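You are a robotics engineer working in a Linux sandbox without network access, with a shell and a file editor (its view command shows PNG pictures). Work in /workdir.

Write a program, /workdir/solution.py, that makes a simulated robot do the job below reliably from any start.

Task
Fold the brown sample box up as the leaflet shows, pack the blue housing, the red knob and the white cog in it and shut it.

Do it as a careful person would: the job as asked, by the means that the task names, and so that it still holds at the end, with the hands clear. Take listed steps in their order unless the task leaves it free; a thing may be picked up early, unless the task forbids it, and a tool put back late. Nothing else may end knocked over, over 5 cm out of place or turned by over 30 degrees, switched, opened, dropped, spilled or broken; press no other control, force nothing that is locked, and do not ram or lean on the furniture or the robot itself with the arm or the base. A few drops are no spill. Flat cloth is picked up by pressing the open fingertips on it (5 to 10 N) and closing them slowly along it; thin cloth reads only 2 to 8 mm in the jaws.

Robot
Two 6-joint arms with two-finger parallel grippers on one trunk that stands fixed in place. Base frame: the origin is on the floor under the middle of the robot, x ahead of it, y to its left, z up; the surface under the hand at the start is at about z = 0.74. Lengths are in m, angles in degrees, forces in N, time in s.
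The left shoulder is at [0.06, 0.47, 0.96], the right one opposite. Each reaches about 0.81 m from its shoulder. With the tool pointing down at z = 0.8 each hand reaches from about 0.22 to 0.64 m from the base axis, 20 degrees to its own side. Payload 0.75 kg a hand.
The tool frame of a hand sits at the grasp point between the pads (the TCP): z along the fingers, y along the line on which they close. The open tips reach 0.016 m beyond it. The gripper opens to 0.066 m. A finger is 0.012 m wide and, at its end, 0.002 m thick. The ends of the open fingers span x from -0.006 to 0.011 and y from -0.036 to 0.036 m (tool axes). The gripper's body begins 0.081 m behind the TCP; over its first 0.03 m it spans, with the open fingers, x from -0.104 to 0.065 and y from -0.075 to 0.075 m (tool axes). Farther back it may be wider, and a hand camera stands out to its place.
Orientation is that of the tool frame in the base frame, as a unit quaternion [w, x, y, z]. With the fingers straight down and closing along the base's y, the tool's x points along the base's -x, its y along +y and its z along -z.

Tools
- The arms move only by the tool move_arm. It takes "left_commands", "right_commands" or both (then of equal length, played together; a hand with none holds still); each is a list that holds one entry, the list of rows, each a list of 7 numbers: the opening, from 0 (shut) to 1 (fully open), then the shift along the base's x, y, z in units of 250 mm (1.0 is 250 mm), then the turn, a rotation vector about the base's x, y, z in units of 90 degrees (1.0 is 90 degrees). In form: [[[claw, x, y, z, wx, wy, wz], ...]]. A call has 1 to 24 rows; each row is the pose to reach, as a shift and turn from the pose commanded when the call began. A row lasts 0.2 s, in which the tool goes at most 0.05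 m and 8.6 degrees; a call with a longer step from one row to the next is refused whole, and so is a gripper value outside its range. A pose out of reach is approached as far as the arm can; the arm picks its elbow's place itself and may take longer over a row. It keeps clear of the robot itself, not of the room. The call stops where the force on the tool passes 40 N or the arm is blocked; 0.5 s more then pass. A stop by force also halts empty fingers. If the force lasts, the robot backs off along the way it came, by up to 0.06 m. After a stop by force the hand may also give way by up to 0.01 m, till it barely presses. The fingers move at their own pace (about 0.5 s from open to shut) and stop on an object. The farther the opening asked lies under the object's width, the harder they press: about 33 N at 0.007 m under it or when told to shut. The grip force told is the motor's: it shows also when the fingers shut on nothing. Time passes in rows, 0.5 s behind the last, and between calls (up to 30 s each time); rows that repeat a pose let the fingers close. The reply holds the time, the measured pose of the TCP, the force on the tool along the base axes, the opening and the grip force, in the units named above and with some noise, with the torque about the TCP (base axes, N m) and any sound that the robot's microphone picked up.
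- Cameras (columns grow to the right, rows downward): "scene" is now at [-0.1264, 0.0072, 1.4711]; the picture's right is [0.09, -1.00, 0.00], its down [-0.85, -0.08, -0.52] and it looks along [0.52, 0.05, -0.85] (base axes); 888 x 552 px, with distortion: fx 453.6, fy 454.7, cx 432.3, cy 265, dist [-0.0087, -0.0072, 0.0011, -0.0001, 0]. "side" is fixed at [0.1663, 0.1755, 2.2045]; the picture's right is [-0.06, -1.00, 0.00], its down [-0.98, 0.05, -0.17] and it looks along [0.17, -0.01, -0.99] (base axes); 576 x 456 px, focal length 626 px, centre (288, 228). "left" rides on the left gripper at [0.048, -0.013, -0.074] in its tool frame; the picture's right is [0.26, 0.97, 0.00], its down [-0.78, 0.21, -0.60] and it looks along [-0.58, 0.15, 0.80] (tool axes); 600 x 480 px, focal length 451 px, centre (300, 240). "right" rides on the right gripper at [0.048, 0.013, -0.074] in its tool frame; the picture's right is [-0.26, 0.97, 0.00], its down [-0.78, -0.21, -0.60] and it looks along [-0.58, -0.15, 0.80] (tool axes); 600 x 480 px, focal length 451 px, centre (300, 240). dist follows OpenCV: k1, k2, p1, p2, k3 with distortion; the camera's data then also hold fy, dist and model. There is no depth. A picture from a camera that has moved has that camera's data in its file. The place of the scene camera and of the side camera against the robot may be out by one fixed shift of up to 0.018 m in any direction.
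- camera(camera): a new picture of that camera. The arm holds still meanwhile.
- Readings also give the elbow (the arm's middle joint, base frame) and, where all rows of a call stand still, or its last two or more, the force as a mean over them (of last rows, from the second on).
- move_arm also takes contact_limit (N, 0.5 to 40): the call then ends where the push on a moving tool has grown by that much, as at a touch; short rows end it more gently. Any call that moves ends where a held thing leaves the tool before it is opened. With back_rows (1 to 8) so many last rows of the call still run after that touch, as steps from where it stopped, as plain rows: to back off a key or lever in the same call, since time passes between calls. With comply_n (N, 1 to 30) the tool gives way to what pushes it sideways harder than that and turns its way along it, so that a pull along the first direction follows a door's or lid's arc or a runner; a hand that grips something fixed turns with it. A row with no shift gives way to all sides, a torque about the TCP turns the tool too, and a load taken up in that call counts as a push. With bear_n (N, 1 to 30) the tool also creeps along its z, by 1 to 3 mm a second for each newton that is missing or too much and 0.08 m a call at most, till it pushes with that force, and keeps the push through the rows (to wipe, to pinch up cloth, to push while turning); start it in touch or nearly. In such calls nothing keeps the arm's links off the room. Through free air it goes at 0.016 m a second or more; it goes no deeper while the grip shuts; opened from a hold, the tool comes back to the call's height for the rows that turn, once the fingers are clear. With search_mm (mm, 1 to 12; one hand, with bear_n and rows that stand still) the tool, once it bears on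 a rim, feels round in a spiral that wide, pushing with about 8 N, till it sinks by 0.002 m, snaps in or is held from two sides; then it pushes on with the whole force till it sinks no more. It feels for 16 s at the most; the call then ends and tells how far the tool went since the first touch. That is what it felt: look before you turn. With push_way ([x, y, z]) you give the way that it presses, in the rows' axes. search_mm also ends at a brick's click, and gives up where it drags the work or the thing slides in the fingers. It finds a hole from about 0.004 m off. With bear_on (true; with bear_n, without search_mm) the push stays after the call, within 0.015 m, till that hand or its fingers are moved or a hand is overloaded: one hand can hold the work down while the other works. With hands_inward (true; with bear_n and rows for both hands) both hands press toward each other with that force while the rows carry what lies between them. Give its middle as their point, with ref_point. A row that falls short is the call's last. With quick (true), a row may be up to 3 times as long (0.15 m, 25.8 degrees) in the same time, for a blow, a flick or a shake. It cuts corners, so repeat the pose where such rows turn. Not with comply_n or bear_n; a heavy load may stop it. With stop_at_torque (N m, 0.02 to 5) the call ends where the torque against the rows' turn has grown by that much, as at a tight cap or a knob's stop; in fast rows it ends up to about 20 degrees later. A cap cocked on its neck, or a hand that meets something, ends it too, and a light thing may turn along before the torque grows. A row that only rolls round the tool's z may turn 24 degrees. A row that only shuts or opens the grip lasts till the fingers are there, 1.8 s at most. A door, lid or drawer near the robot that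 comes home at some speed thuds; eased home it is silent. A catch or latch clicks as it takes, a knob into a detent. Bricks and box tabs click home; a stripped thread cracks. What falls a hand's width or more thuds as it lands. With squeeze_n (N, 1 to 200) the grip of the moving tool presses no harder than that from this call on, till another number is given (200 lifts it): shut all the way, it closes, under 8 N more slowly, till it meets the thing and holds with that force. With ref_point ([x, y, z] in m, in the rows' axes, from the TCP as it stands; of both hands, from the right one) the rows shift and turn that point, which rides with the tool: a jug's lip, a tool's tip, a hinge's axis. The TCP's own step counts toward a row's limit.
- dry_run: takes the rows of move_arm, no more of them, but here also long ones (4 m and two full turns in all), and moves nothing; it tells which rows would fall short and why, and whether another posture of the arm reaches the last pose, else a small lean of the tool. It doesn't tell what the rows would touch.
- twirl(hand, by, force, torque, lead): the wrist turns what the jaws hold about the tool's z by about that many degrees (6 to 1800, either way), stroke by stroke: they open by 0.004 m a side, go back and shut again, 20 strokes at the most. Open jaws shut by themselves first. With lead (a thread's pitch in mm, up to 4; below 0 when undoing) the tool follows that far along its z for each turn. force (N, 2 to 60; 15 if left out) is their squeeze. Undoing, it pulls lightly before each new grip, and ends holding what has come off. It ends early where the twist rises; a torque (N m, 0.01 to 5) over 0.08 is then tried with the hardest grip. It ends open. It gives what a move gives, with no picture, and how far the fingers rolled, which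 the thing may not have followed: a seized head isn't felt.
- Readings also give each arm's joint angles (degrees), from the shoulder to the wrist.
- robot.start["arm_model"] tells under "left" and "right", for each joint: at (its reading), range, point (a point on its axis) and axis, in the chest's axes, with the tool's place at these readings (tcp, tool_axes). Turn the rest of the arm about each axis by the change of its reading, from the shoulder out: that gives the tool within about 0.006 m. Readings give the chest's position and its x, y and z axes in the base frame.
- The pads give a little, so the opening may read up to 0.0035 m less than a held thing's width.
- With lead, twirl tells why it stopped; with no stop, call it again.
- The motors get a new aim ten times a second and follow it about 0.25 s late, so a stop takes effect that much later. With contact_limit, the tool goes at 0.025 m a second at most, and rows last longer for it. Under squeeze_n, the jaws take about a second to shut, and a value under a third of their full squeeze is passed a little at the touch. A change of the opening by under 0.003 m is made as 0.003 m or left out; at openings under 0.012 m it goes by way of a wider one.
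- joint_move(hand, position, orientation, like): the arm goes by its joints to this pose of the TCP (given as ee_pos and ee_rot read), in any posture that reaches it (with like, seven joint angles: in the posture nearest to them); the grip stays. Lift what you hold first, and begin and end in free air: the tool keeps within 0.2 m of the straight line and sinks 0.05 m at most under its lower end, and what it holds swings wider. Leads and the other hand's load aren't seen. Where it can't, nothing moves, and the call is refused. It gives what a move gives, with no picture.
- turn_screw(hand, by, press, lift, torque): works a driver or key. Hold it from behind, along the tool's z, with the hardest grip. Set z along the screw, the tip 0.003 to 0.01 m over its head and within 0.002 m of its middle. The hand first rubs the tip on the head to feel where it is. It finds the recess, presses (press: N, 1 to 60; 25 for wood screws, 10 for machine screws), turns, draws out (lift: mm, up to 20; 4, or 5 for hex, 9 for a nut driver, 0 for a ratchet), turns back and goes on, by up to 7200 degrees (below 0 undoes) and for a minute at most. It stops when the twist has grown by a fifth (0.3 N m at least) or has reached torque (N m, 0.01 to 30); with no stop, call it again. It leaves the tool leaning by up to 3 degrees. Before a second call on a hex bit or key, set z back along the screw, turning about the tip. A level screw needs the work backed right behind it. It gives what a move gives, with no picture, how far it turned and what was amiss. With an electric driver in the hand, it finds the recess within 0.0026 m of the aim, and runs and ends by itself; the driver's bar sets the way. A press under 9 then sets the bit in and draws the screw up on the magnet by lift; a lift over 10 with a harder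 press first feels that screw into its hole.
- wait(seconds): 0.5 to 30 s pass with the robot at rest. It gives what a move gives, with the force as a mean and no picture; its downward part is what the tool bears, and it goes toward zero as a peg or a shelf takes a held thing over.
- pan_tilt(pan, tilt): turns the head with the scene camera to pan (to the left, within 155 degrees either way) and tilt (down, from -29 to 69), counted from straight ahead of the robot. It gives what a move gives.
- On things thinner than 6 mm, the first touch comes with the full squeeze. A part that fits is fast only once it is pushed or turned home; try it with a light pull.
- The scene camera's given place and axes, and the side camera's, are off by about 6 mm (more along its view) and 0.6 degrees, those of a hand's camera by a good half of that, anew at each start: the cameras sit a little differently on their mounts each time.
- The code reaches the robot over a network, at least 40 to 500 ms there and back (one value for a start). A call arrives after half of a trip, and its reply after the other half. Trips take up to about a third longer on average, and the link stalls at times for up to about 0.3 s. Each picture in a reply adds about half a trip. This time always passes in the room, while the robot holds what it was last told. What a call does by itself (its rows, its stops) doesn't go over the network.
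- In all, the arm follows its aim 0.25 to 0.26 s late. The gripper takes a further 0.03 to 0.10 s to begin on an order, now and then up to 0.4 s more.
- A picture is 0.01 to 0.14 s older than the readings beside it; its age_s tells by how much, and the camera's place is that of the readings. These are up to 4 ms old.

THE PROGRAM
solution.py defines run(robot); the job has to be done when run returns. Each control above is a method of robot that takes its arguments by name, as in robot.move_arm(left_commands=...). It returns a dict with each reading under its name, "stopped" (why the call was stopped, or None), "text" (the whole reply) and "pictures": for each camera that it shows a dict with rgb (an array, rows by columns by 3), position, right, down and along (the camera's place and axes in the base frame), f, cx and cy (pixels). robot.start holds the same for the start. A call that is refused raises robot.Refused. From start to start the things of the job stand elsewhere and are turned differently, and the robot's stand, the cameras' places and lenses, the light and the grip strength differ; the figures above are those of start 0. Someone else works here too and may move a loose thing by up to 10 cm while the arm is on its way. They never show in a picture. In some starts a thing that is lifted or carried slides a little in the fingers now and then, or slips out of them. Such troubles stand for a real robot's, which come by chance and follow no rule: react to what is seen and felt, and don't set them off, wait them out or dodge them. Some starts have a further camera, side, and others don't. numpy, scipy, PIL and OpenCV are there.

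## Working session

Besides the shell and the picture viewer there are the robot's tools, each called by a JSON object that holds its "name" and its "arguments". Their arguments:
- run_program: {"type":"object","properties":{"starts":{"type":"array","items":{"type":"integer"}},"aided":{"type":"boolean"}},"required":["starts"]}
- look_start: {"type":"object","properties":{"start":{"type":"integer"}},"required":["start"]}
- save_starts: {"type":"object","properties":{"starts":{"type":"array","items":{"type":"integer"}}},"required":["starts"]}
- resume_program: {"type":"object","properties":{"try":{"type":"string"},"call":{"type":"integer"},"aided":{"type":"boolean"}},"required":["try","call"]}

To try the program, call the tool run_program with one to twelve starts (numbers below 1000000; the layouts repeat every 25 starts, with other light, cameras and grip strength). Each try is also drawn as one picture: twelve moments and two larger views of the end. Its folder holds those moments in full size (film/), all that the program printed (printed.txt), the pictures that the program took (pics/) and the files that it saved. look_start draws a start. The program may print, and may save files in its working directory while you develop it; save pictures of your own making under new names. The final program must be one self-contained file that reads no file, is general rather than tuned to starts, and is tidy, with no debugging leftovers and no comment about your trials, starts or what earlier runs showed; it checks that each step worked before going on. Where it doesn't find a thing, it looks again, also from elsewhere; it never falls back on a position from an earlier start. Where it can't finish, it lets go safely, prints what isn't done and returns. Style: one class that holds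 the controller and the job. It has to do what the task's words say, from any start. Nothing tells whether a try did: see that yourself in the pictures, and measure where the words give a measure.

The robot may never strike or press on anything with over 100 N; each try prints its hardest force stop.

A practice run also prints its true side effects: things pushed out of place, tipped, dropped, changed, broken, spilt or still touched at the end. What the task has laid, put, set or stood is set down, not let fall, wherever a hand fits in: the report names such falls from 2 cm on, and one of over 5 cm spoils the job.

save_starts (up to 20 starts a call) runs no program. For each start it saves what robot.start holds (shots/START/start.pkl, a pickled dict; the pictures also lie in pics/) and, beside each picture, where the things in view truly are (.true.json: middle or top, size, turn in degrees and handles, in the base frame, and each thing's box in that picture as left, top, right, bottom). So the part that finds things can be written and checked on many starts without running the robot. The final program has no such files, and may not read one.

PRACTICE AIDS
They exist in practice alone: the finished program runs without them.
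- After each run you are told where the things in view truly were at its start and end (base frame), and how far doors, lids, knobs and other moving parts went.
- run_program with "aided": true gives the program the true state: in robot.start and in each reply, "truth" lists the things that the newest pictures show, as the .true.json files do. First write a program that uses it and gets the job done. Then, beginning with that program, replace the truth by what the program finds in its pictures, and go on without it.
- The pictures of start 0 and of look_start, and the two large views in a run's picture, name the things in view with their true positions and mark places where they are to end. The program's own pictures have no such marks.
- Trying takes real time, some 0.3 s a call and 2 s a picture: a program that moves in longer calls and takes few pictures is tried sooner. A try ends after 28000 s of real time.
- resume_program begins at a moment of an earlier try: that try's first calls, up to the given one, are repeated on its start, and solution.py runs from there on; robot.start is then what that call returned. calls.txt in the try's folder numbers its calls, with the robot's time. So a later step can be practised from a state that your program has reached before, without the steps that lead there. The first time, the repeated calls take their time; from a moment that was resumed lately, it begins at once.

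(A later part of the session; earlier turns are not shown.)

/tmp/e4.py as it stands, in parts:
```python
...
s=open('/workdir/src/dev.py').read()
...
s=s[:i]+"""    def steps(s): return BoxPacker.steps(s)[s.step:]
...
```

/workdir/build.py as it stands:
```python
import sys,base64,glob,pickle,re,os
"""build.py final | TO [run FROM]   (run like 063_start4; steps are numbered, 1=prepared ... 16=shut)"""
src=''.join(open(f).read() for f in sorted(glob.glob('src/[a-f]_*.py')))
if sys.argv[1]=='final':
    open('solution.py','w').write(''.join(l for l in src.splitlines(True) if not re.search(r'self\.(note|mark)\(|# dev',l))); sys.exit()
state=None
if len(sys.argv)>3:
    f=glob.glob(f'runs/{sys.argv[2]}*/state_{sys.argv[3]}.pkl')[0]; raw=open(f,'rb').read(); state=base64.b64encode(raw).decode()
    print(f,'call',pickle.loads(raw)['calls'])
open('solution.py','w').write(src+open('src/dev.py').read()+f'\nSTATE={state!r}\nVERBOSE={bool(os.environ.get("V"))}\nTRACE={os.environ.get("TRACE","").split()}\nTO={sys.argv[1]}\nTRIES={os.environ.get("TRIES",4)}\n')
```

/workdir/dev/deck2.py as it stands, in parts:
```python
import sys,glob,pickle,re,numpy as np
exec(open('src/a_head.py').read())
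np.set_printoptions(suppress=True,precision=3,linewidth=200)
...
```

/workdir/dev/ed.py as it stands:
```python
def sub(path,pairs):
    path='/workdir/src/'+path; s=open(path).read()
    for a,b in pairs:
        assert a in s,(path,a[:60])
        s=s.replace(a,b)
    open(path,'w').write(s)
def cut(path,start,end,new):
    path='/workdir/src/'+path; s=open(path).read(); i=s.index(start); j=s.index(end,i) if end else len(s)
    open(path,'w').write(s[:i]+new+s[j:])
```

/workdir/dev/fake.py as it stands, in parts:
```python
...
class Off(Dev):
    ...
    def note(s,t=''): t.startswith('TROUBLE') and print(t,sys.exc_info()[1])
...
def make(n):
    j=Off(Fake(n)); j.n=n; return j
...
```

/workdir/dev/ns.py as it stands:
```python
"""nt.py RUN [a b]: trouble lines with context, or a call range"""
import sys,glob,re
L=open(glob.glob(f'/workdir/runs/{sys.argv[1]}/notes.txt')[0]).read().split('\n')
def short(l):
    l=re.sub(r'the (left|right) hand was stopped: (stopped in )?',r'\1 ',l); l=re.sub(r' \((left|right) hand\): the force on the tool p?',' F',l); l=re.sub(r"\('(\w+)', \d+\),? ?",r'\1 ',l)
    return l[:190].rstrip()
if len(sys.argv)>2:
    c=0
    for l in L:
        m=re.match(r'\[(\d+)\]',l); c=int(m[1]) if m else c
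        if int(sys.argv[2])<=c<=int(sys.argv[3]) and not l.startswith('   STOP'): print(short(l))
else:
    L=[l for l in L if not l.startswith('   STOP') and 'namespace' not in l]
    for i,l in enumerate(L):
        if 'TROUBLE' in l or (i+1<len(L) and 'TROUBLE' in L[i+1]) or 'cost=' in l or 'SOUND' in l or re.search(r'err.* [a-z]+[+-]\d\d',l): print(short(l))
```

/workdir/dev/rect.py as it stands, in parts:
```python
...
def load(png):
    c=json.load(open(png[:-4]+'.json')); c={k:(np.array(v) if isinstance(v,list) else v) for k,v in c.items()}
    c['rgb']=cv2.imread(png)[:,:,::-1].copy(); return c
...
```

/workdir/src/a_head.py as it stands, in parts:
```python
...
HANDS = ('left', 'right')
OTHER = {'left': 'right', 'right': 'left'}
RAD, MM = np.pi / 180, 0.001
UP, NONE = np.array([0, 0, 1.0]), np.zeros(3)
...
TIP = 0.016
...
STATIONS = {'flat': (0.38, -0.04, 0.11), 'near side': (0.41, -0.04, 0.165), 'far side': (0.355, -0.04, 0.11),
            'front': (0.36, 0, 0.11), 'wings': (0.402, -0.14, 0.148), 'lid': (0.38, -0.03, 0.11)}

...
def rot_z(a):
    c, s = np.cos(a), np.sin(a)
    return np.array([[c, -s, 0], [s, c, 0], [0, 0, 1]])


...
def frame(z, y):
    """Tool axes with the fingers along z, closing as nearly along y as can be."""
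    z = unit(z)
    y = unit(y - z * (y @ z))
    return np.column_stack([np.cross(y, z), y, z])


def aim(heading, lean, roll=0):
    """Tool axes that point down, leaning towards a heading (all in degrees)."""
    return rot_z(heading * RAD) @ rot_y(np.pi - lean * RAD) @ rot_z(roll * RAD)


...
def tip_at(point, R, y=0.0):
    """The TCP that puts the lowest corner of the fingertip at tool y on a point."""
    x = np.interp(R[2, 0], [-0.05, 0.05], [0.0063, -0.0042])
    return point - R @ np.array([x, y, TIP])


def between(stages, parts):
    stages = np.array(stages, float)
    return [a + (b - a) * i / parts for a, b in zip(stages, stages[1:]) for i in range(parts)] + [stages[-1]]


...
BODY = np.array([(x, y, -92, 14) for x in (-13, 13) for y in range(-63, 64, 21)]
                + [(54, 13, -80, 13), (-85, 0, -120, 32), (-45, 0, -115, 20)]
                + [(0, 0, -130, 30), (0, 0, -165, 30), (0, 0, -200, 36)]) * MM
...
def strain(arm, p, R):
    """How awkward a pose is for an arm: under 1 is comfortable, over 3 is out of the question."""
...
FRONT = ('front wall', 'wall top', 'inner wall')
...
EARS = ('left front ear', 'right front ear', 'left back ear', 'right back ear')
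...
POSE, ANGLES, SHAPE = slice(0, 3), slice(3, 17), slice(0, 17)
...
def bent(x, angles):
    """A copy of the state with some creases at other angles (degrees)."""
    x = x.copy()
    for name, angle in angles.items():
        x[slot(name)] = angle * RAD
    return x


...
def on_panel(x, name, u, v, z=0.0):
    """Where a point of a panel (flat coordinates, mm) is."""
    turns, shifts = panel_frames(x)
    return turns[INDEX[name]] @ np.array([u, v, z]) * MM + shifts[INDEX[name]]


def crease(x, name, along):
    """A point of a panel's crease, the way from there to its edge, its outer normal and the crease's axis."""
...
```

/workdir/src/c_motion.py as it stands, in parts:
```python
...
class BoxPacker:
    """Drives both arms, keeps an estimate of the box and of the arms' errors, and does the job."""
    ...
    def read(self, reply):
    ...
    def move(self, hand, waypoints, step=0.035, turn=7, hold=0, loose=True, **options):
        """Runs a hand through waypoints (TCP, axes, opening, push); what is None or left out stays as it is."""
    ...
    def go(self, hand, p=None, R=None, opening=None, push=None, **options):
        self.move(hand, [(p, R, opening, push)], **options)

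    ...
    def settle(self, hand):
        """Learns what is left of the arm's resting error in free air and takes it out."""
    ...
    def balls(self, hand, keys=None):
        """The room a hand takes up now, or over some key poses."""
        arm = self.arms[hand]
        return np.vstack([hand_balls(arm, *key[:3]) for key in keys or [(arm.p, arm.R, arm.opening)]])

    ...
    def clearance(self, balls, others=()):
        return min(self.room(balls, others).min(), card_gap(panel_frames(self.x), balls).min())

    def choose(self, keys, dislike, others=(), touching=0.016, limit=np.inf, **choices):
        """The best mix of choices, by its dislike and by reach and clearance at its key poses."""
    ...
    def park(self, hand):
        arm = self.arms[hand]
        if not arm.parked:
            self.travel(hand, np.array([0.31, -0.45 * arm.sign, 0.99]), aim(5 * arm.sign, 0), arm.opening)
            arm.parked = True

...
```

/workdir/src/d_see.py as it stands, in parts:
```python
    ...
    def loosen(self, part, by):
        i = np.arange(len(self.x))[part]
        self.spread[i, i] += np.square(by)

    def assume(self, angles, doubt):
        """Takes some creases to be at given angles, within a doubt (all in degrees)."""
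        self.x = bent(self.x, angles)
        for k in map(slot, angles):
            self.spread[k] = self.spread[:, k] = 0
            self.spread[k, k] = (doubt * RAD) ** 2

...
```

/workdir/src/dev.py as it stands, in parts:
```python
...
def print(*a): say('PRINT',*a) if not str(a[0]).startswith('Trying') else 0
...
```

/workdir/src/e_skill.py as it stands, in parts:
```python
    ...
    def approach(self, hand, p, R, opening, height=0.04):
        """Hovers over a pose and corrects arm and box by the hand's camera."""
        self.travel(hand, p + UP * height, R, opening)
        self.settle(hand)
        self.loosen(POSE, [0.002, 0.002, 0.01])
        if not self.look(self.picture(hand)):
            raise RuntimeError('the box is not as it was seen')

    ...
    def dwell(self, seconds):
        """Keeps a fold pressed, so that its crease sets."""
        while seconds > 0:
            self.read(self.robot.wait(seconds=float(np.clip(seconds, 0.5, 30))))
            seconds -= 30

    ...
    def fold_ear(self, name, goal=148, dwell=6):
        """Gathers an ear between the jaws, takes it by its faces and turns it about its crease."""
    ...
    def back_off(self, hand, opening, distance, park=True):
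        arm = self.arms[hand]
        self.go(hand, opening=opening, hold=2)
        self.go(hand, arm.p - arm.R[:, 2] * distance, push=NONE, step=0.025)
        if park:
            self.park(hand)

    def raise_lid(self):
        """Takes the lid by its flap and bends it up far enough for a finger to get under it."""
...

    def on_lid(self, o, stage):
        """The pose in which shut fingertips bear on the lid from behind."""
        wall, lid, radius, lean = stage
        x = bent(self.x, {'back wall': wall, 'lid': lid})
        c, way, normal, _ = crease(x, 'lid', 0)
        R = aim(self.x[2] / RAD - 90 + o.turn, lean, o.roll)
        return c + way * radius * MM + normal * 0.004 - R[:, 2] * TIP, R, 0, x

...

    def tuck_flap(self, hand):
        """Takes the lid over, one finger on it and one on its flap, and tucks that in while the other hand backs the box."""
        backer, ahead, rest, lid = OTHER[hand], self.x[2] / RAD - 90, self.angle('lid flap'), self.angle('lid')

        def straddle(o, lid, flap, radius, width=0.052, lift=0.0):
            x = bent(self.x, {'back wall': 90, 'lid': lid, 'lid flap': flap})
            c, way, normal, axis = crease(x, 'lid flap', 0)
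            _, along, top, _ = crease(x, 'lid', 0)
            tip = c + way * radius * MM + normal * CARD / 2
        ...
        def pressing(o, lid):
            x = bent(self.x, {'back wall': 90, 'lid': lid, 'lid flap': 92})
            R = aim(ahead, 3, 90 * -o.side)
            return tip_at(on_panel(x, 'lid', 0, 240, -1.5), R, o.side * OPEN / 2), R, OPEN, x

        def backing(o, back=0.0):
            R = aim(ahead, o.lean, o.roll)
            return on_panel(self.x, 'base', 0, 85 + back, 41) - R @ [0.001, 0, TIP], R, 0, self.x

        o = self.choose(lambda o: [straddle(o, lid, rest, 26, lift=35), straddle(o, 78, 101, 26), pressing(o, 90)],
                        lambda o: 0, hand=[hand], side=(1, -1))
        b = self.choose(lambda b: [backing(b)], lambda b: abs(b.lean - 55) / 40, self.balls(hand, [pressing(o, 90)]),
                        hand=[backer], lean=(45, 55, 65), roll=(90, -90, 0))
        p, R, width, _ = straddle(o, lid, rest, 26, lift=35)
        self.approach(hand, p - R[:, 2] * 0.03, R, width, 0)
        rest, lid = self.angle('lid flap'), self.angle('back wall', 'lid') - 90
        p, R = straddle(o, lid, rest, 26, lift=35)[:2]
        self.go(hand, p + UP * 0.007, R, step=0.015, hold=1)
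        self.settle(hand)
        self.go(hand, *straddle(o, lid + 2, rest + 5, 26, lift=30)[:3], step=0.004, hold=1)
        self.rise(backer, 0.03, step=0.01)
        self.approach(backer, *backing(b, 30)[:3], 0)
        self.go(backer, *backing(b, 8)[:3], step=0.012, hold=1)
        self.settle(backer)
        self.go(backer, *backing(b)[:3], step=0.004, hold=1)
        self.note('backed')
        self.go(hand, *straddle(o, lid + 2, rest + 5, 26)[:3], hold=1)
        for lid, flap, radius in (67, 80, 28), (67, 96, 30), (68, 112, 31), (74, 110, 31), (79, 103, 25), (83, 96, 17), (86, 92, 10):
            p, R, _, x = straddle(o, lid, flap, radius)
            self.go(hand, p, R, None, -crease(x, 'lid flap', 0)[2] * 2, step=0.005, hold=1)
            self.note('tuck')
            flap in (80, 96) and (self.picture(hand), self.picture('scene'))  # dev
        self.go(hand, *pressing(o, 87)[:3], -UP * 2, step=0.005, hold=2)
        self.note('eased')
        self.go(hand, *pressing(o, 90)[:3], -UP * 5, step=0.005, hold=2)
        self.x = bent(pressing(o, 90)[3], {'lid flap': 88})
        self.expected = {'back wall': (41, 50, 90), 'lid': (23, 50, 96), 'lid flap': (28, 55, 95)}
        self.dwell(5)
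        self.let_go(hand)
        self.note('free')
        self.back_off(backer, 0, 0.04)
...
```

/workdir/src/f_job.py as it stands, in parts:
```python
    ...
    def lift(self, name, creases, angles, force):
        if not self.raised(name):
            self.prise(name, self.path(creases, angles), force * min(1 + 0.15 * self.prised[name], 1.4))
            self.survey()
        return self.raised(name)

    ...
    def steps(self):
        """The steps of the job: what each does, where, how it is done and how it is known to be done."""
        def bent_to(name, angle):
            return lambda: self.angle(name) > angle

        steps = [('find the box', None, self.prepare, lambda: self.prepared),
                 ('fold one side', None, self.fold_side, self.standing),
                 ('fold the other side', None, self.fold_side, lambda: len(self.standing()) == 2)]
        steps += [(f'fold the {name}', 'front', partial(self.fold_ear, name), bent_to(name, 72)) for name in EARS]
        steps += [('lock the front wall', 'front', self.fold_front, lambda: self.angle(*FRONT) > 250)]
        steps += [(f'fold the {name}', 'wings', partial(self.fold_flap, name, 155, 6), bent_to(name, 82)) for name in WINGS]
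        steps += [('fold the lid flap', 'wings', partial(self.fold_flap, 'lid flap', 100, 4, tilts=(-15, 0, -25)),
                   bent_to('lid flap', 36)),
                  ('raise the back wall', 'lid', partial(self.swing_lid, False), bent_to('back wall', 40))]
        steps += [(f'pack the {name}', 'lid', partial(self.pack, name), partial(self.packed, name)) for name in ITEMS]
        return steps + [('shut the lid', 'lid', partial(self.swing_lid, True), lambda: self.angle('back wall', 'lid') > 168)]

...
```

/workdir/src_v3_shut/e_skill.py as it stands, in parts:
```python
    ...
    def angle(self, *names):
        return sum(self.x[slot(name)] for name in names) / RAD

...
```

```bash
cd /workdir && python3 - <<'E'
exec(open('/workdir/dev/ed.py').read())
sub('a_head.py',[("[(54, 13, -80, 13), (-85","[(54, 13, -80, 13), (45, 5, -100, 21), (-85")])
cut('e_skill.py',"    def on_lid(self","    def tuck_flap(",'''    def pin_front(self, hand, work):
        """Presses both open fingertips on the front wall's top from before it, clear of the lid's way."""
        def pose(o):
            R = aim(self.x[2] / RAD + 90 + o.turn, o.lean)
            R = frame(R[:, 2], rot_z(self.x[2])[:, 0] * -1)
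            return tip_at(on_panel(self.x, 'base', 0, -75, 54.7), R), R

        o = self.choose(lambda o: [(*pose(o), 0.05, key[3]) for key in work], lambda o: abs(o.lean - 55) / 40,
                        self.balls(OTHER[hand], work), hand=[hand], lean=(45, 50, 55, 60), turn=[0])
        self.approach(hand, *pose(o), 0.05, 0.03)
        p, R = pose(o)
        self.go(hand, p + UP * 0.008, R, step=0.02, hold=1)
        self.settle(hand)
        self.arms[hand].at = np.array([0, 0, TIP])
        self.move(hand, [(p,), (None, None, None, -UP * 12)], step=0.005, hold=1)
        self.note('pinned')

    def on_lid(self, o, stage):
        """The pose in which shut fingertips bear on the lid from behind, or at a radius below zero on the back wall."""
        wall, lid, radius, lean = stage
        x = bent(self.x, {'back wall': wall, 'lid': lid})
        c, way, normal, _ = crease(bent(x, {'lid': lid * (radius > 0)}), 'lid', 0)
        R = aim(self.x[2] / RAD - 90 + o.turn, lean, o.roll)
        return c + way * radius * MM + normal * 0.004 - R[:, 2] * TIP, R, 0, x

    def swing_lid(self, shut):
        """One hand holds the front wall while the other pushes the lid up from behind: upright, or on over the box."""
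        wall, lid = self.angle('back wall'), self.angle('lid')
        if wall + lid < 16:
            return self.raise_lid()
        if lid < 30:
            route = [(wall - 3, lid - 5, 130, 55), (40, 14, 135, 55), (70, 18, 130, 55), (90, 22, 125, 50)]
            route = route[:1] + [(a, max(b, lid + 4), *rest) for a, b, *rest in route[1:] if a > wall + 5]
            route += [(90, 46, 122, 45)] * shut
        else:
            route = [(wall - 8, lid, -10, 70), (91, lid, -10, 60), (91, lid, -1, 55), (90, lid + 6, 30, 50)]
        stages = between(route + [(90, 66, 112, 40)] * shut, 3)
        o = self.choose(lambda o: [self.on_lid(o, stage) for stage in stages[::3]],
                        lambda o: abs(o.turn) / 40 + abs(o.roll) / 200, hand=HANDS, turn=(0, 15, -15, 30, -30),
                        roll=(0, 45, -45, 90, -90))
        hand, holder = o.hand, OTHER[o.hand]
        self.park(hand)
        (self.pin_front if shut else self.grip_front)(holder, [self.on_lid(o, stage) for stage in stages[::3]])
        self.expected = {'back wall': (0, 50, 90), 'lid': (0, 40 if shut else 6, 90)}
        p, R = self.on_lid(o, stages[0])[:2]
        self.travel(hand, p + rot_z(self.x[2]) @ [0, 0.06, 0], R, 0)
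        self.settle(hand)
        self.go(hand, p, step=0.02, hold=1)
        self.move(hand, [self.on_lid(o, stage)[:2] for stage in stages[1:]], step=0.016, hold=1)
        self.note('lid')
        if shut:
            self.assume({'back wall': 90}, 1.5)
            self.assume({'lid': 64, 'lid flap': self.angle('lid flap')}, 5)
            self.go(holder, push=NONE)
            self.go(holder, self.arms[holder].p + rot_z(self.x[2]) @ [0, -0.01, 0.007], step=0.004)
            self.back_off(holder, 0.05, 0.06, False)
            self.tuck_flap(holder)
        else:
            self.dwell(5)
            self.move(hand, [self.on_lid(o, stage)[:2] for stage in stages[:0:-1] if stage[0] > 35], step=0.02)
            self.x = bent(self.x, {'back wall': 50, 'lid': 6})
            self.back_off(hand, 0, 0.04)
            self.back_off(holder, 0.022, 0.08)

''')
sub('e_skill.py',[("""            R = aim(self.x[2] / RAD + 90 + o.turn, o.lean)
            R = frame(R[:, 2], rot_z(self.x[2])[:, 0] * -1)
""","""            R = aim(self.x[2] / RAD + 90, o.lean)
"""),(", lean=(45, 50, 55, 60), turn=[0])",", lean=(45, 50, 55, 60))"),
("""        p, R, width, _ = straddle(o, lid, rest, 26, lift=35)
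        self.approach(hand, p - R[:, 2] * 0.03, R, width, 0)
""","""        self.loosen(POSE, [0.003, 0.003, 0.02])
        self.approach(hand, on_panel(self.x, 'base', 0, -175, 80), straddle(o, 78, 101, 26)[1], 0.052, 0)
        p, R, width, _ = straddle(o, self.angle('lid'), self.angle('lid flap'), 26, lift=35)
        self.approach(hand, p - R[:, 2] * 0.03, R, width, 0)
""")])
E
cat > dev/t_swing.py <<'E'
import os; os.environ['V']='1'
exec(open('/workdir/dev/fake.py').read().split("if __name__")[0])
import base64
S=pickle.load(open('runs/068_start1/state_15.pkl','rb'))
for flip in (0,1):
  for ang in ({},{'back wall':50,'lid':52,'lid flap':55}):
    j=make(1); arms=j.arms; j.__dict__.update({k:v for k,v in pickle.loads(pickle.dumps(S)).items() if k!='arms'}); j.x[17:]=0
    j.x=bent(j.x,ang)
    if flip: j.x[1]*=-1; j.x[2]+=np.pi; j.items={}
    tr=BoxPacker.travel
    def travel(s,hand,p,R,w):
        tr(s,hand,p,R,w); print('  travel',hand,p.round(3),'gap %.3f'%s.clearance(s.balls(hand)[4:],s.balls(OTHER[hand])),'strain %.2f'%strain(s.arms[hand],p,R))
    Off.travel=travel
    j.swing_lid(True); print()
E
python3 dev/t_swing.py
```

```text
    swing_lid left turn=0 roll=0 cost=0.15
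  travel left [0.31 0.45 0.99] gap 0.150 strain 0.00
    pin_front right lean=55 cost=0.2
  travel right [ 0.38 -0.12  0.84] gap 0.049 strain 0.15
  travel left [0.38 0.27 0.86] gap 0.083 strain 0.18
    tuck_flap right side=1 cost=0.0566
    tuck_flap left lean=55 roll=-90 cost=0.0535
  travel right [ 0.38 -0.21  0.82] gap 0.039 strain 0.01
  travel right [ 0.38 -0.11  0.91] gap 0.017 strain 0.02
  travel left [0.38 0.1  0.79] gap 0.036 strain 0.06
  travel left [0.31 0.45 0.99] gap 0.169 strain 0.00
  travel right [ 0.31 -0.45  0.99] gap 0.117 strain 0.00

    swing_lid left turn=0 roll=-45 cost=3.18
  travel left [0.31 0.45 0.99] gap 0.150 strain 0.00
    pin_front right lean=55 cost=0.2
  travel right [ 0.38 -0.12  0.84] gap 0.049 strain 0.15
  travel left [0.38 0.16 0.77] gap -0.003 strain 0.13
    tuck_flap right side=1 cost=0.0566
    tuck_flap left lean=55 roll=-90 cost=0.0535
  travel right [ 0.38 -0.21  0.82] gap 0.045 strain 0.01
  travel right [ 0.38 -0.12  0.9 ] gap 0.048 strain 0.01
  travel left [0.38 0.1  0.79] gap 0.036 strain 0.06
  travel left [0.31 0.45 0.99] gap 0.169 strain 0.00
  travel right [ 0.31 -0.45  0.99] gap 0.117 strain 0.00

    swing_lid right turn=0 roll=0 cost=0.149
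  travel right [ 0.31 -0.45  0.99] gap 0.117 strain 0.00
    pin_front left lean=55 cost=0.219
  travel left [0.38 0.12 0.84] gap 0.049 strain 0.15
  travel right [ 0.38 -0.27  0.86] gap 0.083 strain 0.17
    tuck_flap left side=-1 cost=0.0578
    tuck_flap right lean=55 roll=90 cost=0.0524
  travel left [0.38 0.21 0.82] gap 0.039 strain 0.01
  travel left [0.38 0.11 0.91] gap 0.017 strain 0.02
  travel right [ 0.38 -0.1   0.79] gap 0.036 strain 0.06
  travel right [ 0.31 -0.45  0.99] gap 0.146 strain 0.00
  travel left [0.31 0.45 0.99] gap 0.150 strain 0.00

    swing_lid right turn=0 roll=45 cost=3.18
  travel right [ 0.31 -0.45  0.99] gap 0.117 strain 0.00
    pin_front left lean=55 cost=0.219
  travel left [0.38 0.12 0.84] gap 0.049 strain 0.15
  travel right [ 0.38 -0.16  0.77] gap -0.003 strain 0.13
    tuck_flap left side=-1 cost=0.0578
    tuck_flap right lean=55 roll=90 cost=0.0524
  travel left [0.38 0.21 0.82] gap 0.045 strain 0.01
  travel left [0.38 0.12 0.9 ] gap 0.048 strain 0.01
  travel right [ 0.38 -0.1   0.79] gap 0.036 strain 0.06
  travel right [ 0.31 -0.45  0.99] gap 0.146 strain 0.00
  travel left [0.31 0.45 0.99] gap 0.150 strain 0.00
```

```bash
cd /workdir && python3 - <<'E'
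exec(open('/workdir/dev/ed.py').read())
sub('e_skill.py',[("[(wall - 8, lid, -10, 70), (91, lid, -10, 60), (91, lid, -1, 55), (90, lid + 6, 30, 50)]","[(wall - 5, lid, -5, 55), (91, lid, -9, 55), (91, lid, -1, 55), (90, lid + 6, 30, 50)]")])
E
python3 dev/t_swing.py | grep -A3 swing_lid | head -10; V=1 TRIES=2 python3 build.py 99 068_start1 15
```

```text
    swing_lid left turn=0 roll=0 cost=0.15
  travel left [0.31 0.45 0.99] gap 0.150 strain 0.00
    pin_front right lean=55 cost=0.2
  travel right [ 0.38 -0.12  0.84] gap 0.049 strain 0.15
--
    swing_lid left turn=0 roll=-45 cost=0.335
  travel left [0.31 0.45 0.99] gap 0.150 strain 0.00
    pin_front right lean=55 cost=0.2
  travel right [ 0.38 -0.12  0.84] gap 0.049 strain 0.15
--
runs/068_start1/state_15.pkl call 663
```

{"name": "resume_program", "arguments": {"try": "068_start1", "call": 663, "aided": true}}

```text
start 1: the program ran to its end; ended at 1438 s after 110 calls; force stops 0; side effects: none; picture: runs/070_start1/film.png
truly, at the start (base frame, m): brown sample box middle [0.462, -0.085, 0.741], turned -2.0 degrees; blue housing middle [0.407, 0.352, 0.75], turned -175.0 degrees; brown sample box inside top [0.462, -0.084, 0.743], turned -2.0 degrees; red knob middle [0.304, -0.275, 0.75], turned 104.0 degrees; white cog middle [0.641, -0.3, 0.75], turned 158.0 degrees; brown sample box left back ear middle [0.348, 0.027, 0.741], turned to 0.0 degrees (shut 90.0, open 0.0); brown sample box left lid wing middle [0.363, 0.134, 0.741], turned to 0.0 degrees (shut 90.0, open 0.0); brown sample box back wall middle [0.466, 0.023, 0.741], turned to -0.0 degrees (shut 90.0, open 0.0); brown sample box lid middle [0.471, 0.126, 0.741], turned to 0.0 degrees (shut 90.0, open 0.0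); brown sample box left side middle [0.344, -0.08, 0.741], turned to 0.0 degrees (shut 90.0, open 0.0); brown sample box inner wall middle [0.455, -0.253, 0.741], turned to -0.0 degrees (shut 90.0, open 0.0); brown sample box wall top middle [0.456, -0.223, 0.741], turned to -0.0 degrees (shut 90.0, open 0.0); brown sample box left front ear middle [0.34, -0.188, 0.741], turned to -0.0 degrees (shut 90.0, open 0.0); brown sample box front wall middle [0.458, -0.193, 0.741], turned to -0.0 degrees (shut 90.0, open 0.0); brown sample box lid flap middle [0.475, 0.224, 0.741], turned to 0.0 degrees (shut 90.0, open 0.0); brown sample box right lid wing middle [0.578, 0.125, 0.741], turned to 0.0 degrees (shut 90.0, open 0.0)
truly, at the end (base frame, m): brown sample box middle [0.378, -0.032, 0.741], turned 1.0 degrees; blue housing middle [0.374, 0.009, 0.753], turned 124.0 degrees; brown sample box inside top [0.378, -0.03, 0.743], turned 1.0 degrees; red knob middle [0.418, -0.06, 0.753], turned 114.0 degrees; white cog middle [0.337, -0.063, 0.753], turned -123.0 degrees; spacer tube middle [0.325, -0.757, 0.828], turned -90.0 degrees; trimmed frame middle [0.517, -0.726, 0.815], turned 179.0 degrees; spacer tube middle [0.325, -0.817, 0.828], turned -90.0 degrees; brown sample box wall top middle [0.379, -0.11, 0.795], turned to 79.5 degrees (shut 90.0, open 0.0); brown sample box front wall middle [0.379, -0.113, 0.768], turned to 89.6 degrees (shut 90.0, open 0.0); peg board middle [0.325, -0.787, 0.76], turned -90.0 degrees; brown sample box inner wall middle [0.379, -0.106, 0.77], turned to 99.6 degrees (shut 90.0, open 0.0); brown sample box lid flap middle [0.379, -0.102, 0.771], turned to 86.8 degrees (shut 90.0, open 0.0); trimmed frame middle [0.501, -0.794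, 0.815], turned -1.0 degrees
truly, parts that move: brown sample box left back ear turns from 90 (shut) to 0 (open) degrees: 0 at the start, 0 to 90 on the way, 89.5 at the end; brown sample box left lid wing turns from 90 (shut) to 0 (open) degrees: 0 at the start, 0 to 92.2 on the way, 91.6 at the end; brown sample box back wall turns from 90 (shut) to 0 (open) degrees: -0 at the start, -0 to 90.5 on the way, 87.7 at the end; brown sample box lid turns from 90 (shut) to 0 (open) degrees: 0 at the start, 0 to 93 on the way, 93 at the end; brown sample box left side turns from 90 (shut) to 0 (open) degrees: 0 at the start, 0 to 89.6 on the way, 89.6 at the end; brown sample box inner wall turns from 90 (shut) to 0 (open) degrees: -0 at the start, -0 to 100.1 on the way, 99.6 at the end; brown sample box wall top turns from 90 (shut) to 0 (open) degrees: -0 at the start, -0 to 79.5 on the way, 79.5 at the end; brown sample box left front ear turns from 90 (shut) to 0 (open) degrees: -0 at the start, -0 to -0 on the way, -0 at the end
```

```bash
cd /workdir; python3 dev/ns.py 070_start1 660 790; ls runs/070_start1/pics | grep png | tr '\n' ' '
```

```text
[667] look r:e-1,1,1 F9,5,-8 w50 @376,-35,0 err 6,2,0.7  w0.00
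[670] pinned r:e0,0,-1 F-5,-3,17 w50 @376,-35,0
[674] lid l:e2,1,4 F-8,8,3 w0 r:e1,1,-1 F-6,-3,17 w50 bw=90 lid=64 rbe=90 @376,-35,0
    tuck_flap right side=1 cost=0.0562
    tuck_flap left lean=55 roll=-90 cost=0.0535
[682] look l:e1,0,3 F-7,9,2 w0 r:e-1,0,-0 F10,5,-5 w53 @376,-35,0 err 6,2,0.7 rbe-6 w0.01
[686] look l:e1,0,3 F-8,9,3 w0 r:e0,-2,-2 F9,6,-3 w53 @376,-35,0 err 5,3,0.7 rbe-6 w0.02
[694] look l:e-1,-1,0 F-5,4,4 w0 r:e-1,-3,-1 F1,-1,3 w53 fl=45 lbe=90 @376,-35,0 err 5,3,0.7 rbe-6 w0.00
[696] backed l:e0,2,0 F-5,6,5 w0 r:e-1,-3,-1 F-0,-0,4 w53 @376,-35,0
[698] tuck l:e0,2,0 F-6,5,5 w0 r:e-1,-2,-0 F10,10,-2 w53 bw=86 lid=71 fl=58 @376,-35,0
[701] tuck l:e1,2,-1 F-6,4,5 w0 r:e-1,-3,0 F10,9,-2 w53 fl=71 @376,-35,0
[704] tuck l:e2,3,-1 F-5,4,5 w0 r:e1,-4,0 F-8,-12,4 w53 fl=86 @377,-34,1
[705] tuck l:e3,4,-1 F-4,5,5 w0 r:e1,-3,3 F10,7,-3 w53 lid=77 @377,-33,1
[706] tuck l:e3,4,-1 F-4,5,5 w0 r:e1,-1,8 F-5,-8,13 w53 fl=84 @377,-33,1
[707] tuck l:e3,4,-1 F-4,5,5 w0 r:e2,2,13 F-10,-14,16 w52 fl=81 @377,-33,1
[710] tuck l:e3,4,-1 F-5,4,5 w0 r:e2,-2,3 F-7,-11,3 w52 lid=85 fl=58 @377,-32,1
[711] eased l:e1,2,-1 F-5,4,6 w0 r:e-1,-2,1 F-8,-9,2 w66 bw=90 fl=48 @377,-32,1
[712] peak l:e1,2,-1 F-5,5,5 w0 r:e-1,-2,0 F3,4,8 w66 lid=86 fl=30 @377,-32,1
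[714] free l:e1,2,-1 F-5,4,5 w0 r:e-1,-0,2 F1,2,-6 w66 bw=86 lid=68 fl=38 @377,-35,1
[719] survey lid=50 @377,-35,1 err 6,4,1.4 bw-37 lbe-5 rw-4 w0.02
    swing_lid left turn=0 roll=-45 cost=0.337
    pin_front right lean=55 cost=0.166
[722] look r:e-0,-1,-1 F-6,-4,4 w50 lbe=87 rbe=87 @377,-35,1 err 5,4,0.7 bw-36 w0.00
[724] pinned r:e-2,-1,-1 F-4,-3,17 w49 bw=49 @377,-35,1
[728] lid l:e3,1,1 F-8,12,3 w0 r:e-2,-1,-1 F-2,-3,17 w49 bw=89 lid=66 rbe=90 @377,-35,1
    tuck_flap right side=1 cost=0.0552
    tuck_flap left lean=55 roll=-90 cost=0.0549
[734] look l:e2,1,1 F-7,9,3 w0 r:e-0,-1,0 F2,1,-6 w53 lid=67 @377,-35,1 err 5,4,0.7  w0.00
[738] look l:e2,0,1 F-8,11,3 w0 r:e-0,-2,-0 F11,8,-2 w53 @377,-35,1 err 4,5,0.4  w0.02
[746] look l:e-1,1,-1 F-7,3,4 w0 r:e-1,0,-1 F2,1,4 w53 bw=85 lid=71 fl=42 lbe=89 @377,-35,1 err 4,5,0.4 bw+5 lid-6 lbe-5 w0.00
[750] backed l:e2,3,-0 F-6,6,6 w0 r:e-1,0,-1 F1,0,4 w53 @377,-35,1
[752] tuck l:e2,3,-1 F-7,5,5 w0 r:e-1,0,-0 F10,9,-3 w53 fl=62 @378,-33,1
[755] tuck l:e3,3,-1 F-6,6,5 w0 r:e-1,-0,1 F10,9,-3 w53 fl=77 @378,-32,1
[758] tuck l:e4,4,-1 F-6,6,6 w0 r:e2,-1,1 F-7,-12,4 w53 lid=72 fl=92 @379,-31,1
[759] tuck l:e4,4,-1 F-6,7,5 w0 r:e0,0,2 F11,8,-4 w53 lid=77 @378,-31,1
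[760] tuck l:e4,4,-1 F-5,6,4 w0 r:e-2,3,1 F2,0,4 w52 lid=80 @378,-31,1
[761] tuck l:e4,4,-1 F-5,5,5 w0 r:e-1,5,4 F-8,-9,4 w52 @378,-31,1
[764] tuck l:e3,4,-1 F-6,6,5 w0 r:e-1,4,4 F-7,-10,2 w52 bw=87 lid=84 @378,-31,1
[765] eased l:e2,3,-2 F-5,6,5 w0 r:e-2,3,-1 F-8,-9,2 w66 lid=87 @378,-32,1
[766] peak l:e2,3,-2 F-6,5,5 w0 r:e-3,-0,-6 F-1,-1,4 w66 lid=93 fl=87 @378,-32,1
[768] free l:e2,3,-2 F-6,5,5 w0 r:e-1,2,1 F1,2,-7 w66 @378,-32,1
   item housing scene None [0.37 0.01 0.75]
   item knob scene None [ 0.42 -0.06  0.75]
   item cog scene None [ 0.34 -0.06  0.75]
[773] survey @378,-32,1 err 5,10,0.3 lid+4 fl-39 w0.04
== 16 [773] shut the lid
PRINT The box is folded, packed and shut.

719_scene.png 723_right.png 738_right.png 742_right.png 750_left.png 755_right.png 756_scene.png 758_right.png 759_scene.png 764_right.png 765_scene.png 775_scene.png 778_right.png 790_right.png 794_right.png 802_left.png 809_right.png 810_scene.png 812_right.png 813_scene.png 818_right.png 819_scene.png 829_scene.png 
```

```bash
cd /workdir && python3 - <<'E'
exec(open('/workdir/dev/ed.py').read())
cut('e_skill.py',"        for lid, flap, radius in (67, 80, 28)","        self.go(hand, *pressing(o, 87)",'''
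        def tuck(*stages):
            for lid, flap, radius in stages:
                p, R, _, x = straddle(o, lid, flap, radius)
                push = -crease(x, 'lid flap', 0)[2] * np.interp(flap, [rest, 100], [0, 5.5])
                self.go(hand, p, R, None, push, step=0.005, hold=1)
                self.go(backer, push=-push * [0.8, 0.8, 0])
                self.note('tuck')

        tuck((67, 80, 28), (67, 95, 30))
        for more in 0, 7, 14:
            tuck((68, 110 + more, 31), (74, 108 + more, 31), (79, 102 + more, 25))
            if self.pose(hand)[0][2] < self.arms[hand].p[2] + 0.0055:
                break
        tuck((83, 94, 17), (86, 90, 10))
        self.go(backer, push=NONE)
''')
sub('f_job.py',[("'lid flap', 100, 4","'lid flap', 108, 4")])
E
cat > dev/t_ear.py <<'E'
import os
exec(open('/workdir/dev/fake.py').read().split("if __name__")[0])
S=pickle.load(open('runs/067_start1/state_3.pkl','rb'))
class Done(Exception): pass
for X,Y in ((.36,0),(.375,0),(.39,0),(.375,-.02),(.375,.02)):
    j=make(1); j.__dict__.update({k:v for k,v in pickle.loads(pickle.dumps(S)).items() if k!='arms'}); j.x[17:]=0; j.items={}; j.troubles=0
    j.x[:3]=X,Y,0; out=[]
    def plan(s,*a,**k):
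        o,h=BoxPacker.plan(s,*a,**k); out.append(f'{o.hand[0]}{o.cost:.1f}+{h.cost:.1f}'); raise Done
    Off.plan=plan
    for e in EARS:
        try: j.fold_ear(e)
        except Done: j.x=bent(j.x,{e:86})
    for f,a in ((lambda: j.lift('inner wall', FRONT, (10, 7, 22), 14),(3,3,8)),(j.raise_front,(52,5,10)),(j.roll_front,(0,0,0))):
        try: f()
        except Done: j.x=bent(j.x,dict(zip(FRONT,a)))
    print(X,Y,out,j.leaflet[0],j.table.front)
E
python3 dev/t_ear.py
```

```text
0.36 0 ['r1.9+1.4', 'r0.9+0.8', 'l1.9+1.4', 'l0.9+0.9', 'r0.1+0.8', 'r0.1+1.1', 'r0.1+0.9'] [0.64 0.05 0.74] 0.2500000000000001
0.375 0 ['r0.2+1.1', 'r1.8+0.8', 'l0.2+1.1', 'l1.8+0.9', 'r0.1+0.8', 'r0.1+1.1', 'r0.1+0.8'] [0.64 0.05 0.74] 0.2500000000000001
0.39 0 ['r0.1+1.1', 'r3.0+0.8', 'l0.1+1.1', 'l3.0+0.9', 'r0.1+0.8', 'r0.1+1.1', 'r0.1+0.8'] [0.64 0.05 0.74] 0.2500000000000001
0.375 -0.02 ['r0.2+1.1', 'r0.6+0.8', 'l0.2+1.1', 'l3.8+0.9', 'r0.1+0.7', 'r0.1+1.1', 'r0.1+0.8'] [0.64 0.05 0.74] 0.2500000000000001
0.375 0.02 ['r0.2+1.1', 'r3.8+0.8', 'l0.2+1.1', 'l0.6+0.9', 'r0.1+0.9', 'r0.1+1.1', 'r0.3+0.9'] [0.64 0.05 0.74] 0.2500000000000001
```

```bash
cd /workdir && sed -i "s/'front': (0.36, 0, 0.11)/'front': (0.369, 0, 0.11)/" src/a_head.py && cp -r src src_v6 && TRIES=5 python3 build.py 99 && python3 dev/t_swing.py | tail -3
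```

```text
  travel right [ 0.31 -0.45  0.99] gap 0.146 strain 0.00
  travel left [0.31 0.45 0.99] gap 0.150 strain 0.00
```

{"name": "run_program", "arguments": {"starts": [0,2,3,5,7,8,9,10,11,12], "aided": true}}

```text
start 0: the program ran to its end; ended at 1350 s after 694 calls; force stops 0; side effects: none; picture: runs/071_start0/film.png
truly, at the start (base frame, m): brown sample box middle [0.43, 0.012, 0.741], turned 21.0 degrees; blue housing middle [0.398, 0.533, 0.75], turned 168.0 degrees; brown sample box inside top [0.429, 0.014, 0.743], turned 21.0 degrees; red knob middle [0.351, -0.314, 0.75], turned -62.0 degrees; white cog middle [0.512, -0.243, 0.75], turned -19.0 degrees; brown sample box left front ear middle [0.358, -0.13, 0.741], turned to -0.0 degrees (shut 90.0, open 0.0); brown sample box lid middle [0.354, 0.21, 0.741], turned to 0.0 degrees (shut 90.0, open 0.0); brown sample box back wall middle [0.391, 0.113, 0.741], turned to -0.0 degrees (shut 90.0, open 0.0); brown sample box left lid wing middle [0.252, 0.174, 0.741], turned to 0.0 degrees (shut 90.0, open 0.0); brown sample box left back ear middle [0.281, 0.07, 0.741], turned to 0.0 degrees (shut 90.0, open 0.0); brown sample box inner wall middle [0.49, -0.144, 0.741], turned to -0.0 degrees (shut 90.0, open 0.0); brown sample box wall top middle [0.479, -0.117, 0.741], turned to -0.0 degrees (shut 90.0, open 0.0); brown sample box front wall middle [0.469, -0.089, 0.741], turned to -0.0 degrees (shut 90.0, open 0.0); brown sample box lid flap middle [0.318, 0.301, 0.741], turned to 0.0 degrees (shut 90.0, open 0.0); brown sample box right lid wing middle [0.453, 0.251, 0.741], turned to 0.0 degrees (shut 90.0, open 0.0); brown sample box left side middle [0.319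, -0.03, 0.741], turned to 0.0 degrees (shut 90.0, open 0.0)
truly, at the end (base frame, m): brown sample box middle [0.381, -0.045, 0.741], turned 0.0 degrees; blue housing middle [0.379, -0.005, 0.753], turned 123.0 degrees; brown sample box inside top [0.381, -0.044, 0.743], turned 0.0 degrees; red knob middle [0.424, -0.076, 0.753], turned -44.0 degrees; white cog middle [0.339, -0.077, 0.753], turned 9.0 degrees; spacer tube middle [0.275, -0.707, 0.828], turned -90.0 degrees; trimmed frame middle [0.467, -0.676, 0.815], turned 179.0 degrees; spacer tube middle [0.275, -0.767, 0.828], turned -90.0 degrees; trimmed frame middle [0.451, -0.744, 0.815], turned -1.0 degrees; peg board middle [0.275, -0.737, 0.76], turned -90.0 degrees; brown sample box wall top middle [0.381, -0.124, 0.795], turned to 78.8 degrees (shut 90.0, open 0.0); brown sample box left front ear middle [0.318, -0.124, 0.768], turned to 89.6 degrees (shut 90.0, open 0.0); brown sample box front wall middle [0.381, -0.127, 0.768], turned to 89.6 degrees (shut 90.0, open 0.0); brown sample box inner wall middle [0.381, -0.12, 0.77], turned to 100.3 degrees (shut 90.0, open 0.0); brown sample box lid flap middle [0.381, -0.116, 0.773], turned to 87.6 degrees (shut 90.0, open 0.0); brown sample box right front ear middle [0.443, -0.124, 0.768], turned to 89.6 degrees (shut 90.0, open 0.0)
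truly, parts that move: brown sample box left front ear turns from 90 (shut) to 0 (open) degrees: -0 at the start, -70 to 145.6 on the way, 89.6 at the end; brown sample box lid turns from 90 (shut) to 0 (open) degrees: 0 at the start, -0.7 to 92.1 on the way, 92.1 at the end; brown sample box back wall turns from 90 (shut) to 0 (open) degrees: -0 at the start, -0.2 to 90.5 on the way, 87.7 at the end; brown sample box left lid wing turns from 90 (shut) to 0 (open) degrees: 0 at the start, 0 to 163.4 on the way, 96.9 at the end; brown sample box left back ear turns from 90 (shut) to 0 (open) degrees: 0 at the start, -69.9 to 147.2 on the way, 89.5 at the end; brown sample box inner wall turns from 90 (shut) to 0 (open) degrees: -0 at the start, -0 to 117.3 on the way, 100.3 at the end; brown sample box wall top turns from 90 (shut) to 0 (open) degrees: -0 at the start, -0 to 97.6 on the way, 78.8 at the end; brown sample box front wall turns from 90 (shut) to 0 (open) degrees: -0 at the start, -1.3 to 90.5 on the way, 89.6 at the end

start 2: the program ran to its end; ended at 1397 s after 697 calls; force stops 0; side effects: none; picture: runs/071_start2/film.png
truly, at the start (base frame, m): brown sample box middle [0.385, 0.042, 0.741], turned 155.0 degrees; blue housing middle [0.336, 0.352, 0.75], turned -116.0 degrees; brown sample box inside top [0.385, 0.041, 0.743], turned 155.0 degrees; red knob middle [0.58, -0.291, 0.75], turned 176.0 degrees; white cog middle [0.477, -0.19, 0.75], turned 164.0 degrees; brown sample box left lid wing middle [0.393, -0.198, 0.741], turned to 0.0 degrees (shut 90.0, open 0.0); brown sample box left back ear middle [0.448, -0.105, 0.741], turned to 0.0 degrees (shut 90.0, open 0.0); brown sample box lid middle [0.297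, -0.15, 0.741], turned to -0.0 degrees (shut 90.0, open 0.0); brown sample box right front ear middle [0.323, 0.189, 0.741], turned to -0.0 degrees (shut 90.0, open 0.0); brown sample box front wall middle [0.431, 0.141, 0.741], turned to -0.0 degrees (shut 90.0, open 0.0); brown sample box wall top middle [0.443, 0.168, 0.741], turned to -0.0 degrees (shut 90.0, open 0.0); brown sample box back wall middle [0.34, -0.056, 0.741], turned to -0.0 degrees (shut 90.0, open 0.0); brown sample box inner wall middle [0.455, 0.194, 0.741], turned to -0.0 degrees (shut 90.0, open 0.0); brown sample box lid flap middle [0.256, -0.239, 0.741], turned to 0.0 degrees (shut 90.0, open 0.0); brown sample box right side middle [0.278, 0.092, 0.741], turned to -0.0 degrees (shut 90.0, open 0.0); brown sample box left side middle [0.493, -0.007, 0.741], turned to -0.0 degrees (shut 90.0, open 0.0)
truly, at the end (base frame, m): brown sample box middle [0.378, 0.03, 0.741], turned -176.0 degrees; blue housing middle [0.336, 0.352, 0.75], turned -116.0 degrees; brown sample box inside top [0.378, 0.028, 0.743], turned -176.0 degrees; red knob middle [0.58, -0.291, 0.75], turned 176.0 degrees; white cog middle [0.393, -0.419, 0.75], turned 144.0 degrees; brown sample box lid flap middle [0.394, -0.182, 0.919], turned to 47.5 degrees (shut 90.0, open 0.0); spacer tube middle [0.325, -0.757, 0.828], turned -90.0 degrees; brown sample box right lid wing middle [0.307, -0.13, 0.853], turned to 100.6 degrees (shut 90.0, open 0.0); brown sample box lid middle [0.391, -0.137, 0.838], turned to 7.8 degrees (shut 90.0, open 0.0); trimmed frame middle [0.517, -0.726, 0.815], turned 179.0 degrees; brown sample box wall top middle [0.372, 0.108, 0.795], turned to 79.9 degrees (shut 90.0, open 0.0);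 spacer tube middle [0.325, -0.817, 0.828], turned -90.0 degrees; brown sample box left lid wing middle [0.479, -0.117, 0.853], turned to 84.2 degrees (shut 90.0, open 0.0); brown sample box front wall middle [0.372, 0.112, 0.768], turned to 89.6 degrees (shut 90.0, open 0.0); brown sample box right front ear middle [0.31, 0.104, 0.768], turned to 89.6 degrees (shut 90.0, open 0.0); brown sample box inner wall middle [0.373, 0.105, 0.77], turned to 99.2 degrees (shut 90.0, open 0.0)
truly, parts that move: brown sample box left lid wing turns from 90 (shut) to 0 (open) degrees: 0 at the start, 0 to 172 on the way, 84.2 at the end; brown sample box left back ear turns from 90 (shut) to 0 (open) degrees: 0 at the start, -72.6 to 148.7 on the way, 87.6 at the end; brown sample box lid turns from 90 (shut) to 0 (open) degrees: -0 at the start, -0.5 to 20.2 on the way, 7.8 at the end; brown sample box right front ear turns from 90 (shut) to 0 (open) degrees: -0 at the start, -68.5 to 146.6 on the way, 89.6 at the end; brown sample box front wall turns from 90 (shut) to 0 (open) degrees: -0 at the start, -0 to 90.5 on the way, 89.6 at the end; brown sample box wall top turns from 90 (shut) to 0 (open) degrees: -0 at the start, -0 to 98 on the way, 79.9 at the end; brown sample box back wall turns from 90 (shut) to 0 (open) degrees: -0 at the start, -1.4 to 90.5 on the way, 43.4 at the end; brown sample box inner wall turns from 90 (shut) to 0 (open) degrees: -0 at the start, -0.1 to 110.2 on the way, 99.2 at the end

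start 3: the program ran to its end; ended at 1549 s after 733 calls; force stops 0; side effects: none; picture: runs/071_start3/film.png
truly, at the start (base frame, m): brown sample box middle [0.305, -0.075, 0.741], turned -33.0 degrees; blue housing middle [0.459, 0.439, 0.75], turned -24.0 degrees; brown sample box inside top [0.306, -0.073, 0.743], turned -33.0 degrees; red knob middle [0.349, -0.314, 0.75], turned 30.0 degrees; white cog middle [0.429, -0.303, 0.75], turned 20.0 degrees; brown sample box back wall middle [0.364, 0.017, 0.741], turned to -0.0 degrees (shut 90.0, open 0.0); brown sample box left back ear middle [0.264, 0.08, 0.741], turned to 0.0 degrees (shut 90.0, open 0.0); brown sample box lid middle [0.419, 0.103, 0.741], turned to 0.0 degrees (shut 90.0, open 0.0); brown sample box left lid wing middle [0.33, 0.164, 0.741], turned to 0.0 degrees (shut 90.0, open 0.0); brown sample box left side middle [0.206, -0.011, 0.741], turned to 0.0 degrees (shut 90.0, open 0.0); brown sample box lid flap middle [0.472, 0.186, 0.741], turned to 0.0 degrees (shut 90.0, open 0.0); brown sample box right front ear middle [0.347, -0.229, 0.741], turned to -0.0 degrees (shut 90.0, open 0.0); brown sample box right lid wing middle [0.511, 0.048, 0.741], turned to 0.0 degrees (shut 90.0, open 0.0); brown sample box right back ear middle [0.463, -0.048, 0.741], turned to 0.0 degrees (shut 90.0, open 0.0); brown sample box right side middle [0.405, -0.138, 0.741], turned to 0.0 degrees (shut 90.0, open 0.0); brown sample box front wall middle [0.247, -0.166, 0.741], turned to -0.0 degrees (shut 90.0, open 0.0)
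truly, at the end (base frame, m): brown sample box middle [0.376, -0.032, 0.741], turned 1.0 degrees; blue housing middle [0.378, 0.009, 0.753], turned -56.0 degrees; red knob middle [0.418, -0.06, 0.753], turned 52.0 degrees; white cog middle [0.335, -0.062, 0.753], turned 51.0 degrees; trimmed frame middle [0.417, -0.726, 0.815], turned 179.0 degrees; spacer tube middle [0.225, -0.757, 0.828], turned -90.0 degrees; trimmed frame middle [0.401, -0.794, 0.815], turned -1.0 degrees; brown sample box wall top middle [0.377, -0.11, 0.795], turned to 78.4 degrees (shut 90.0, open 0.0); brown sample box front wall middle [0.377, -0.114, 0.768], turned to 89.6 degrees (shut 90.0, open 0.0); spacer tube middle [0.225, -0.817, 0.828], turned -90.0 degrees; brown sample box inner wall middle [0.377, -0.106, 0.77], turned to 100.7 degrees (shut 90.0, open 0.0); brown sample box lid flap middle [0.377, -0.102, 0.771], turned to 87.3 degrees (shut 90.0, open 0.0); peg board middle [0.225, -0.787, 0.76], turned -90.0 degrees; brown sample box right front ear middle [0.44, -0.109, 0.768], turned to 89.6 degrees (shut 90.0, open 0.0)
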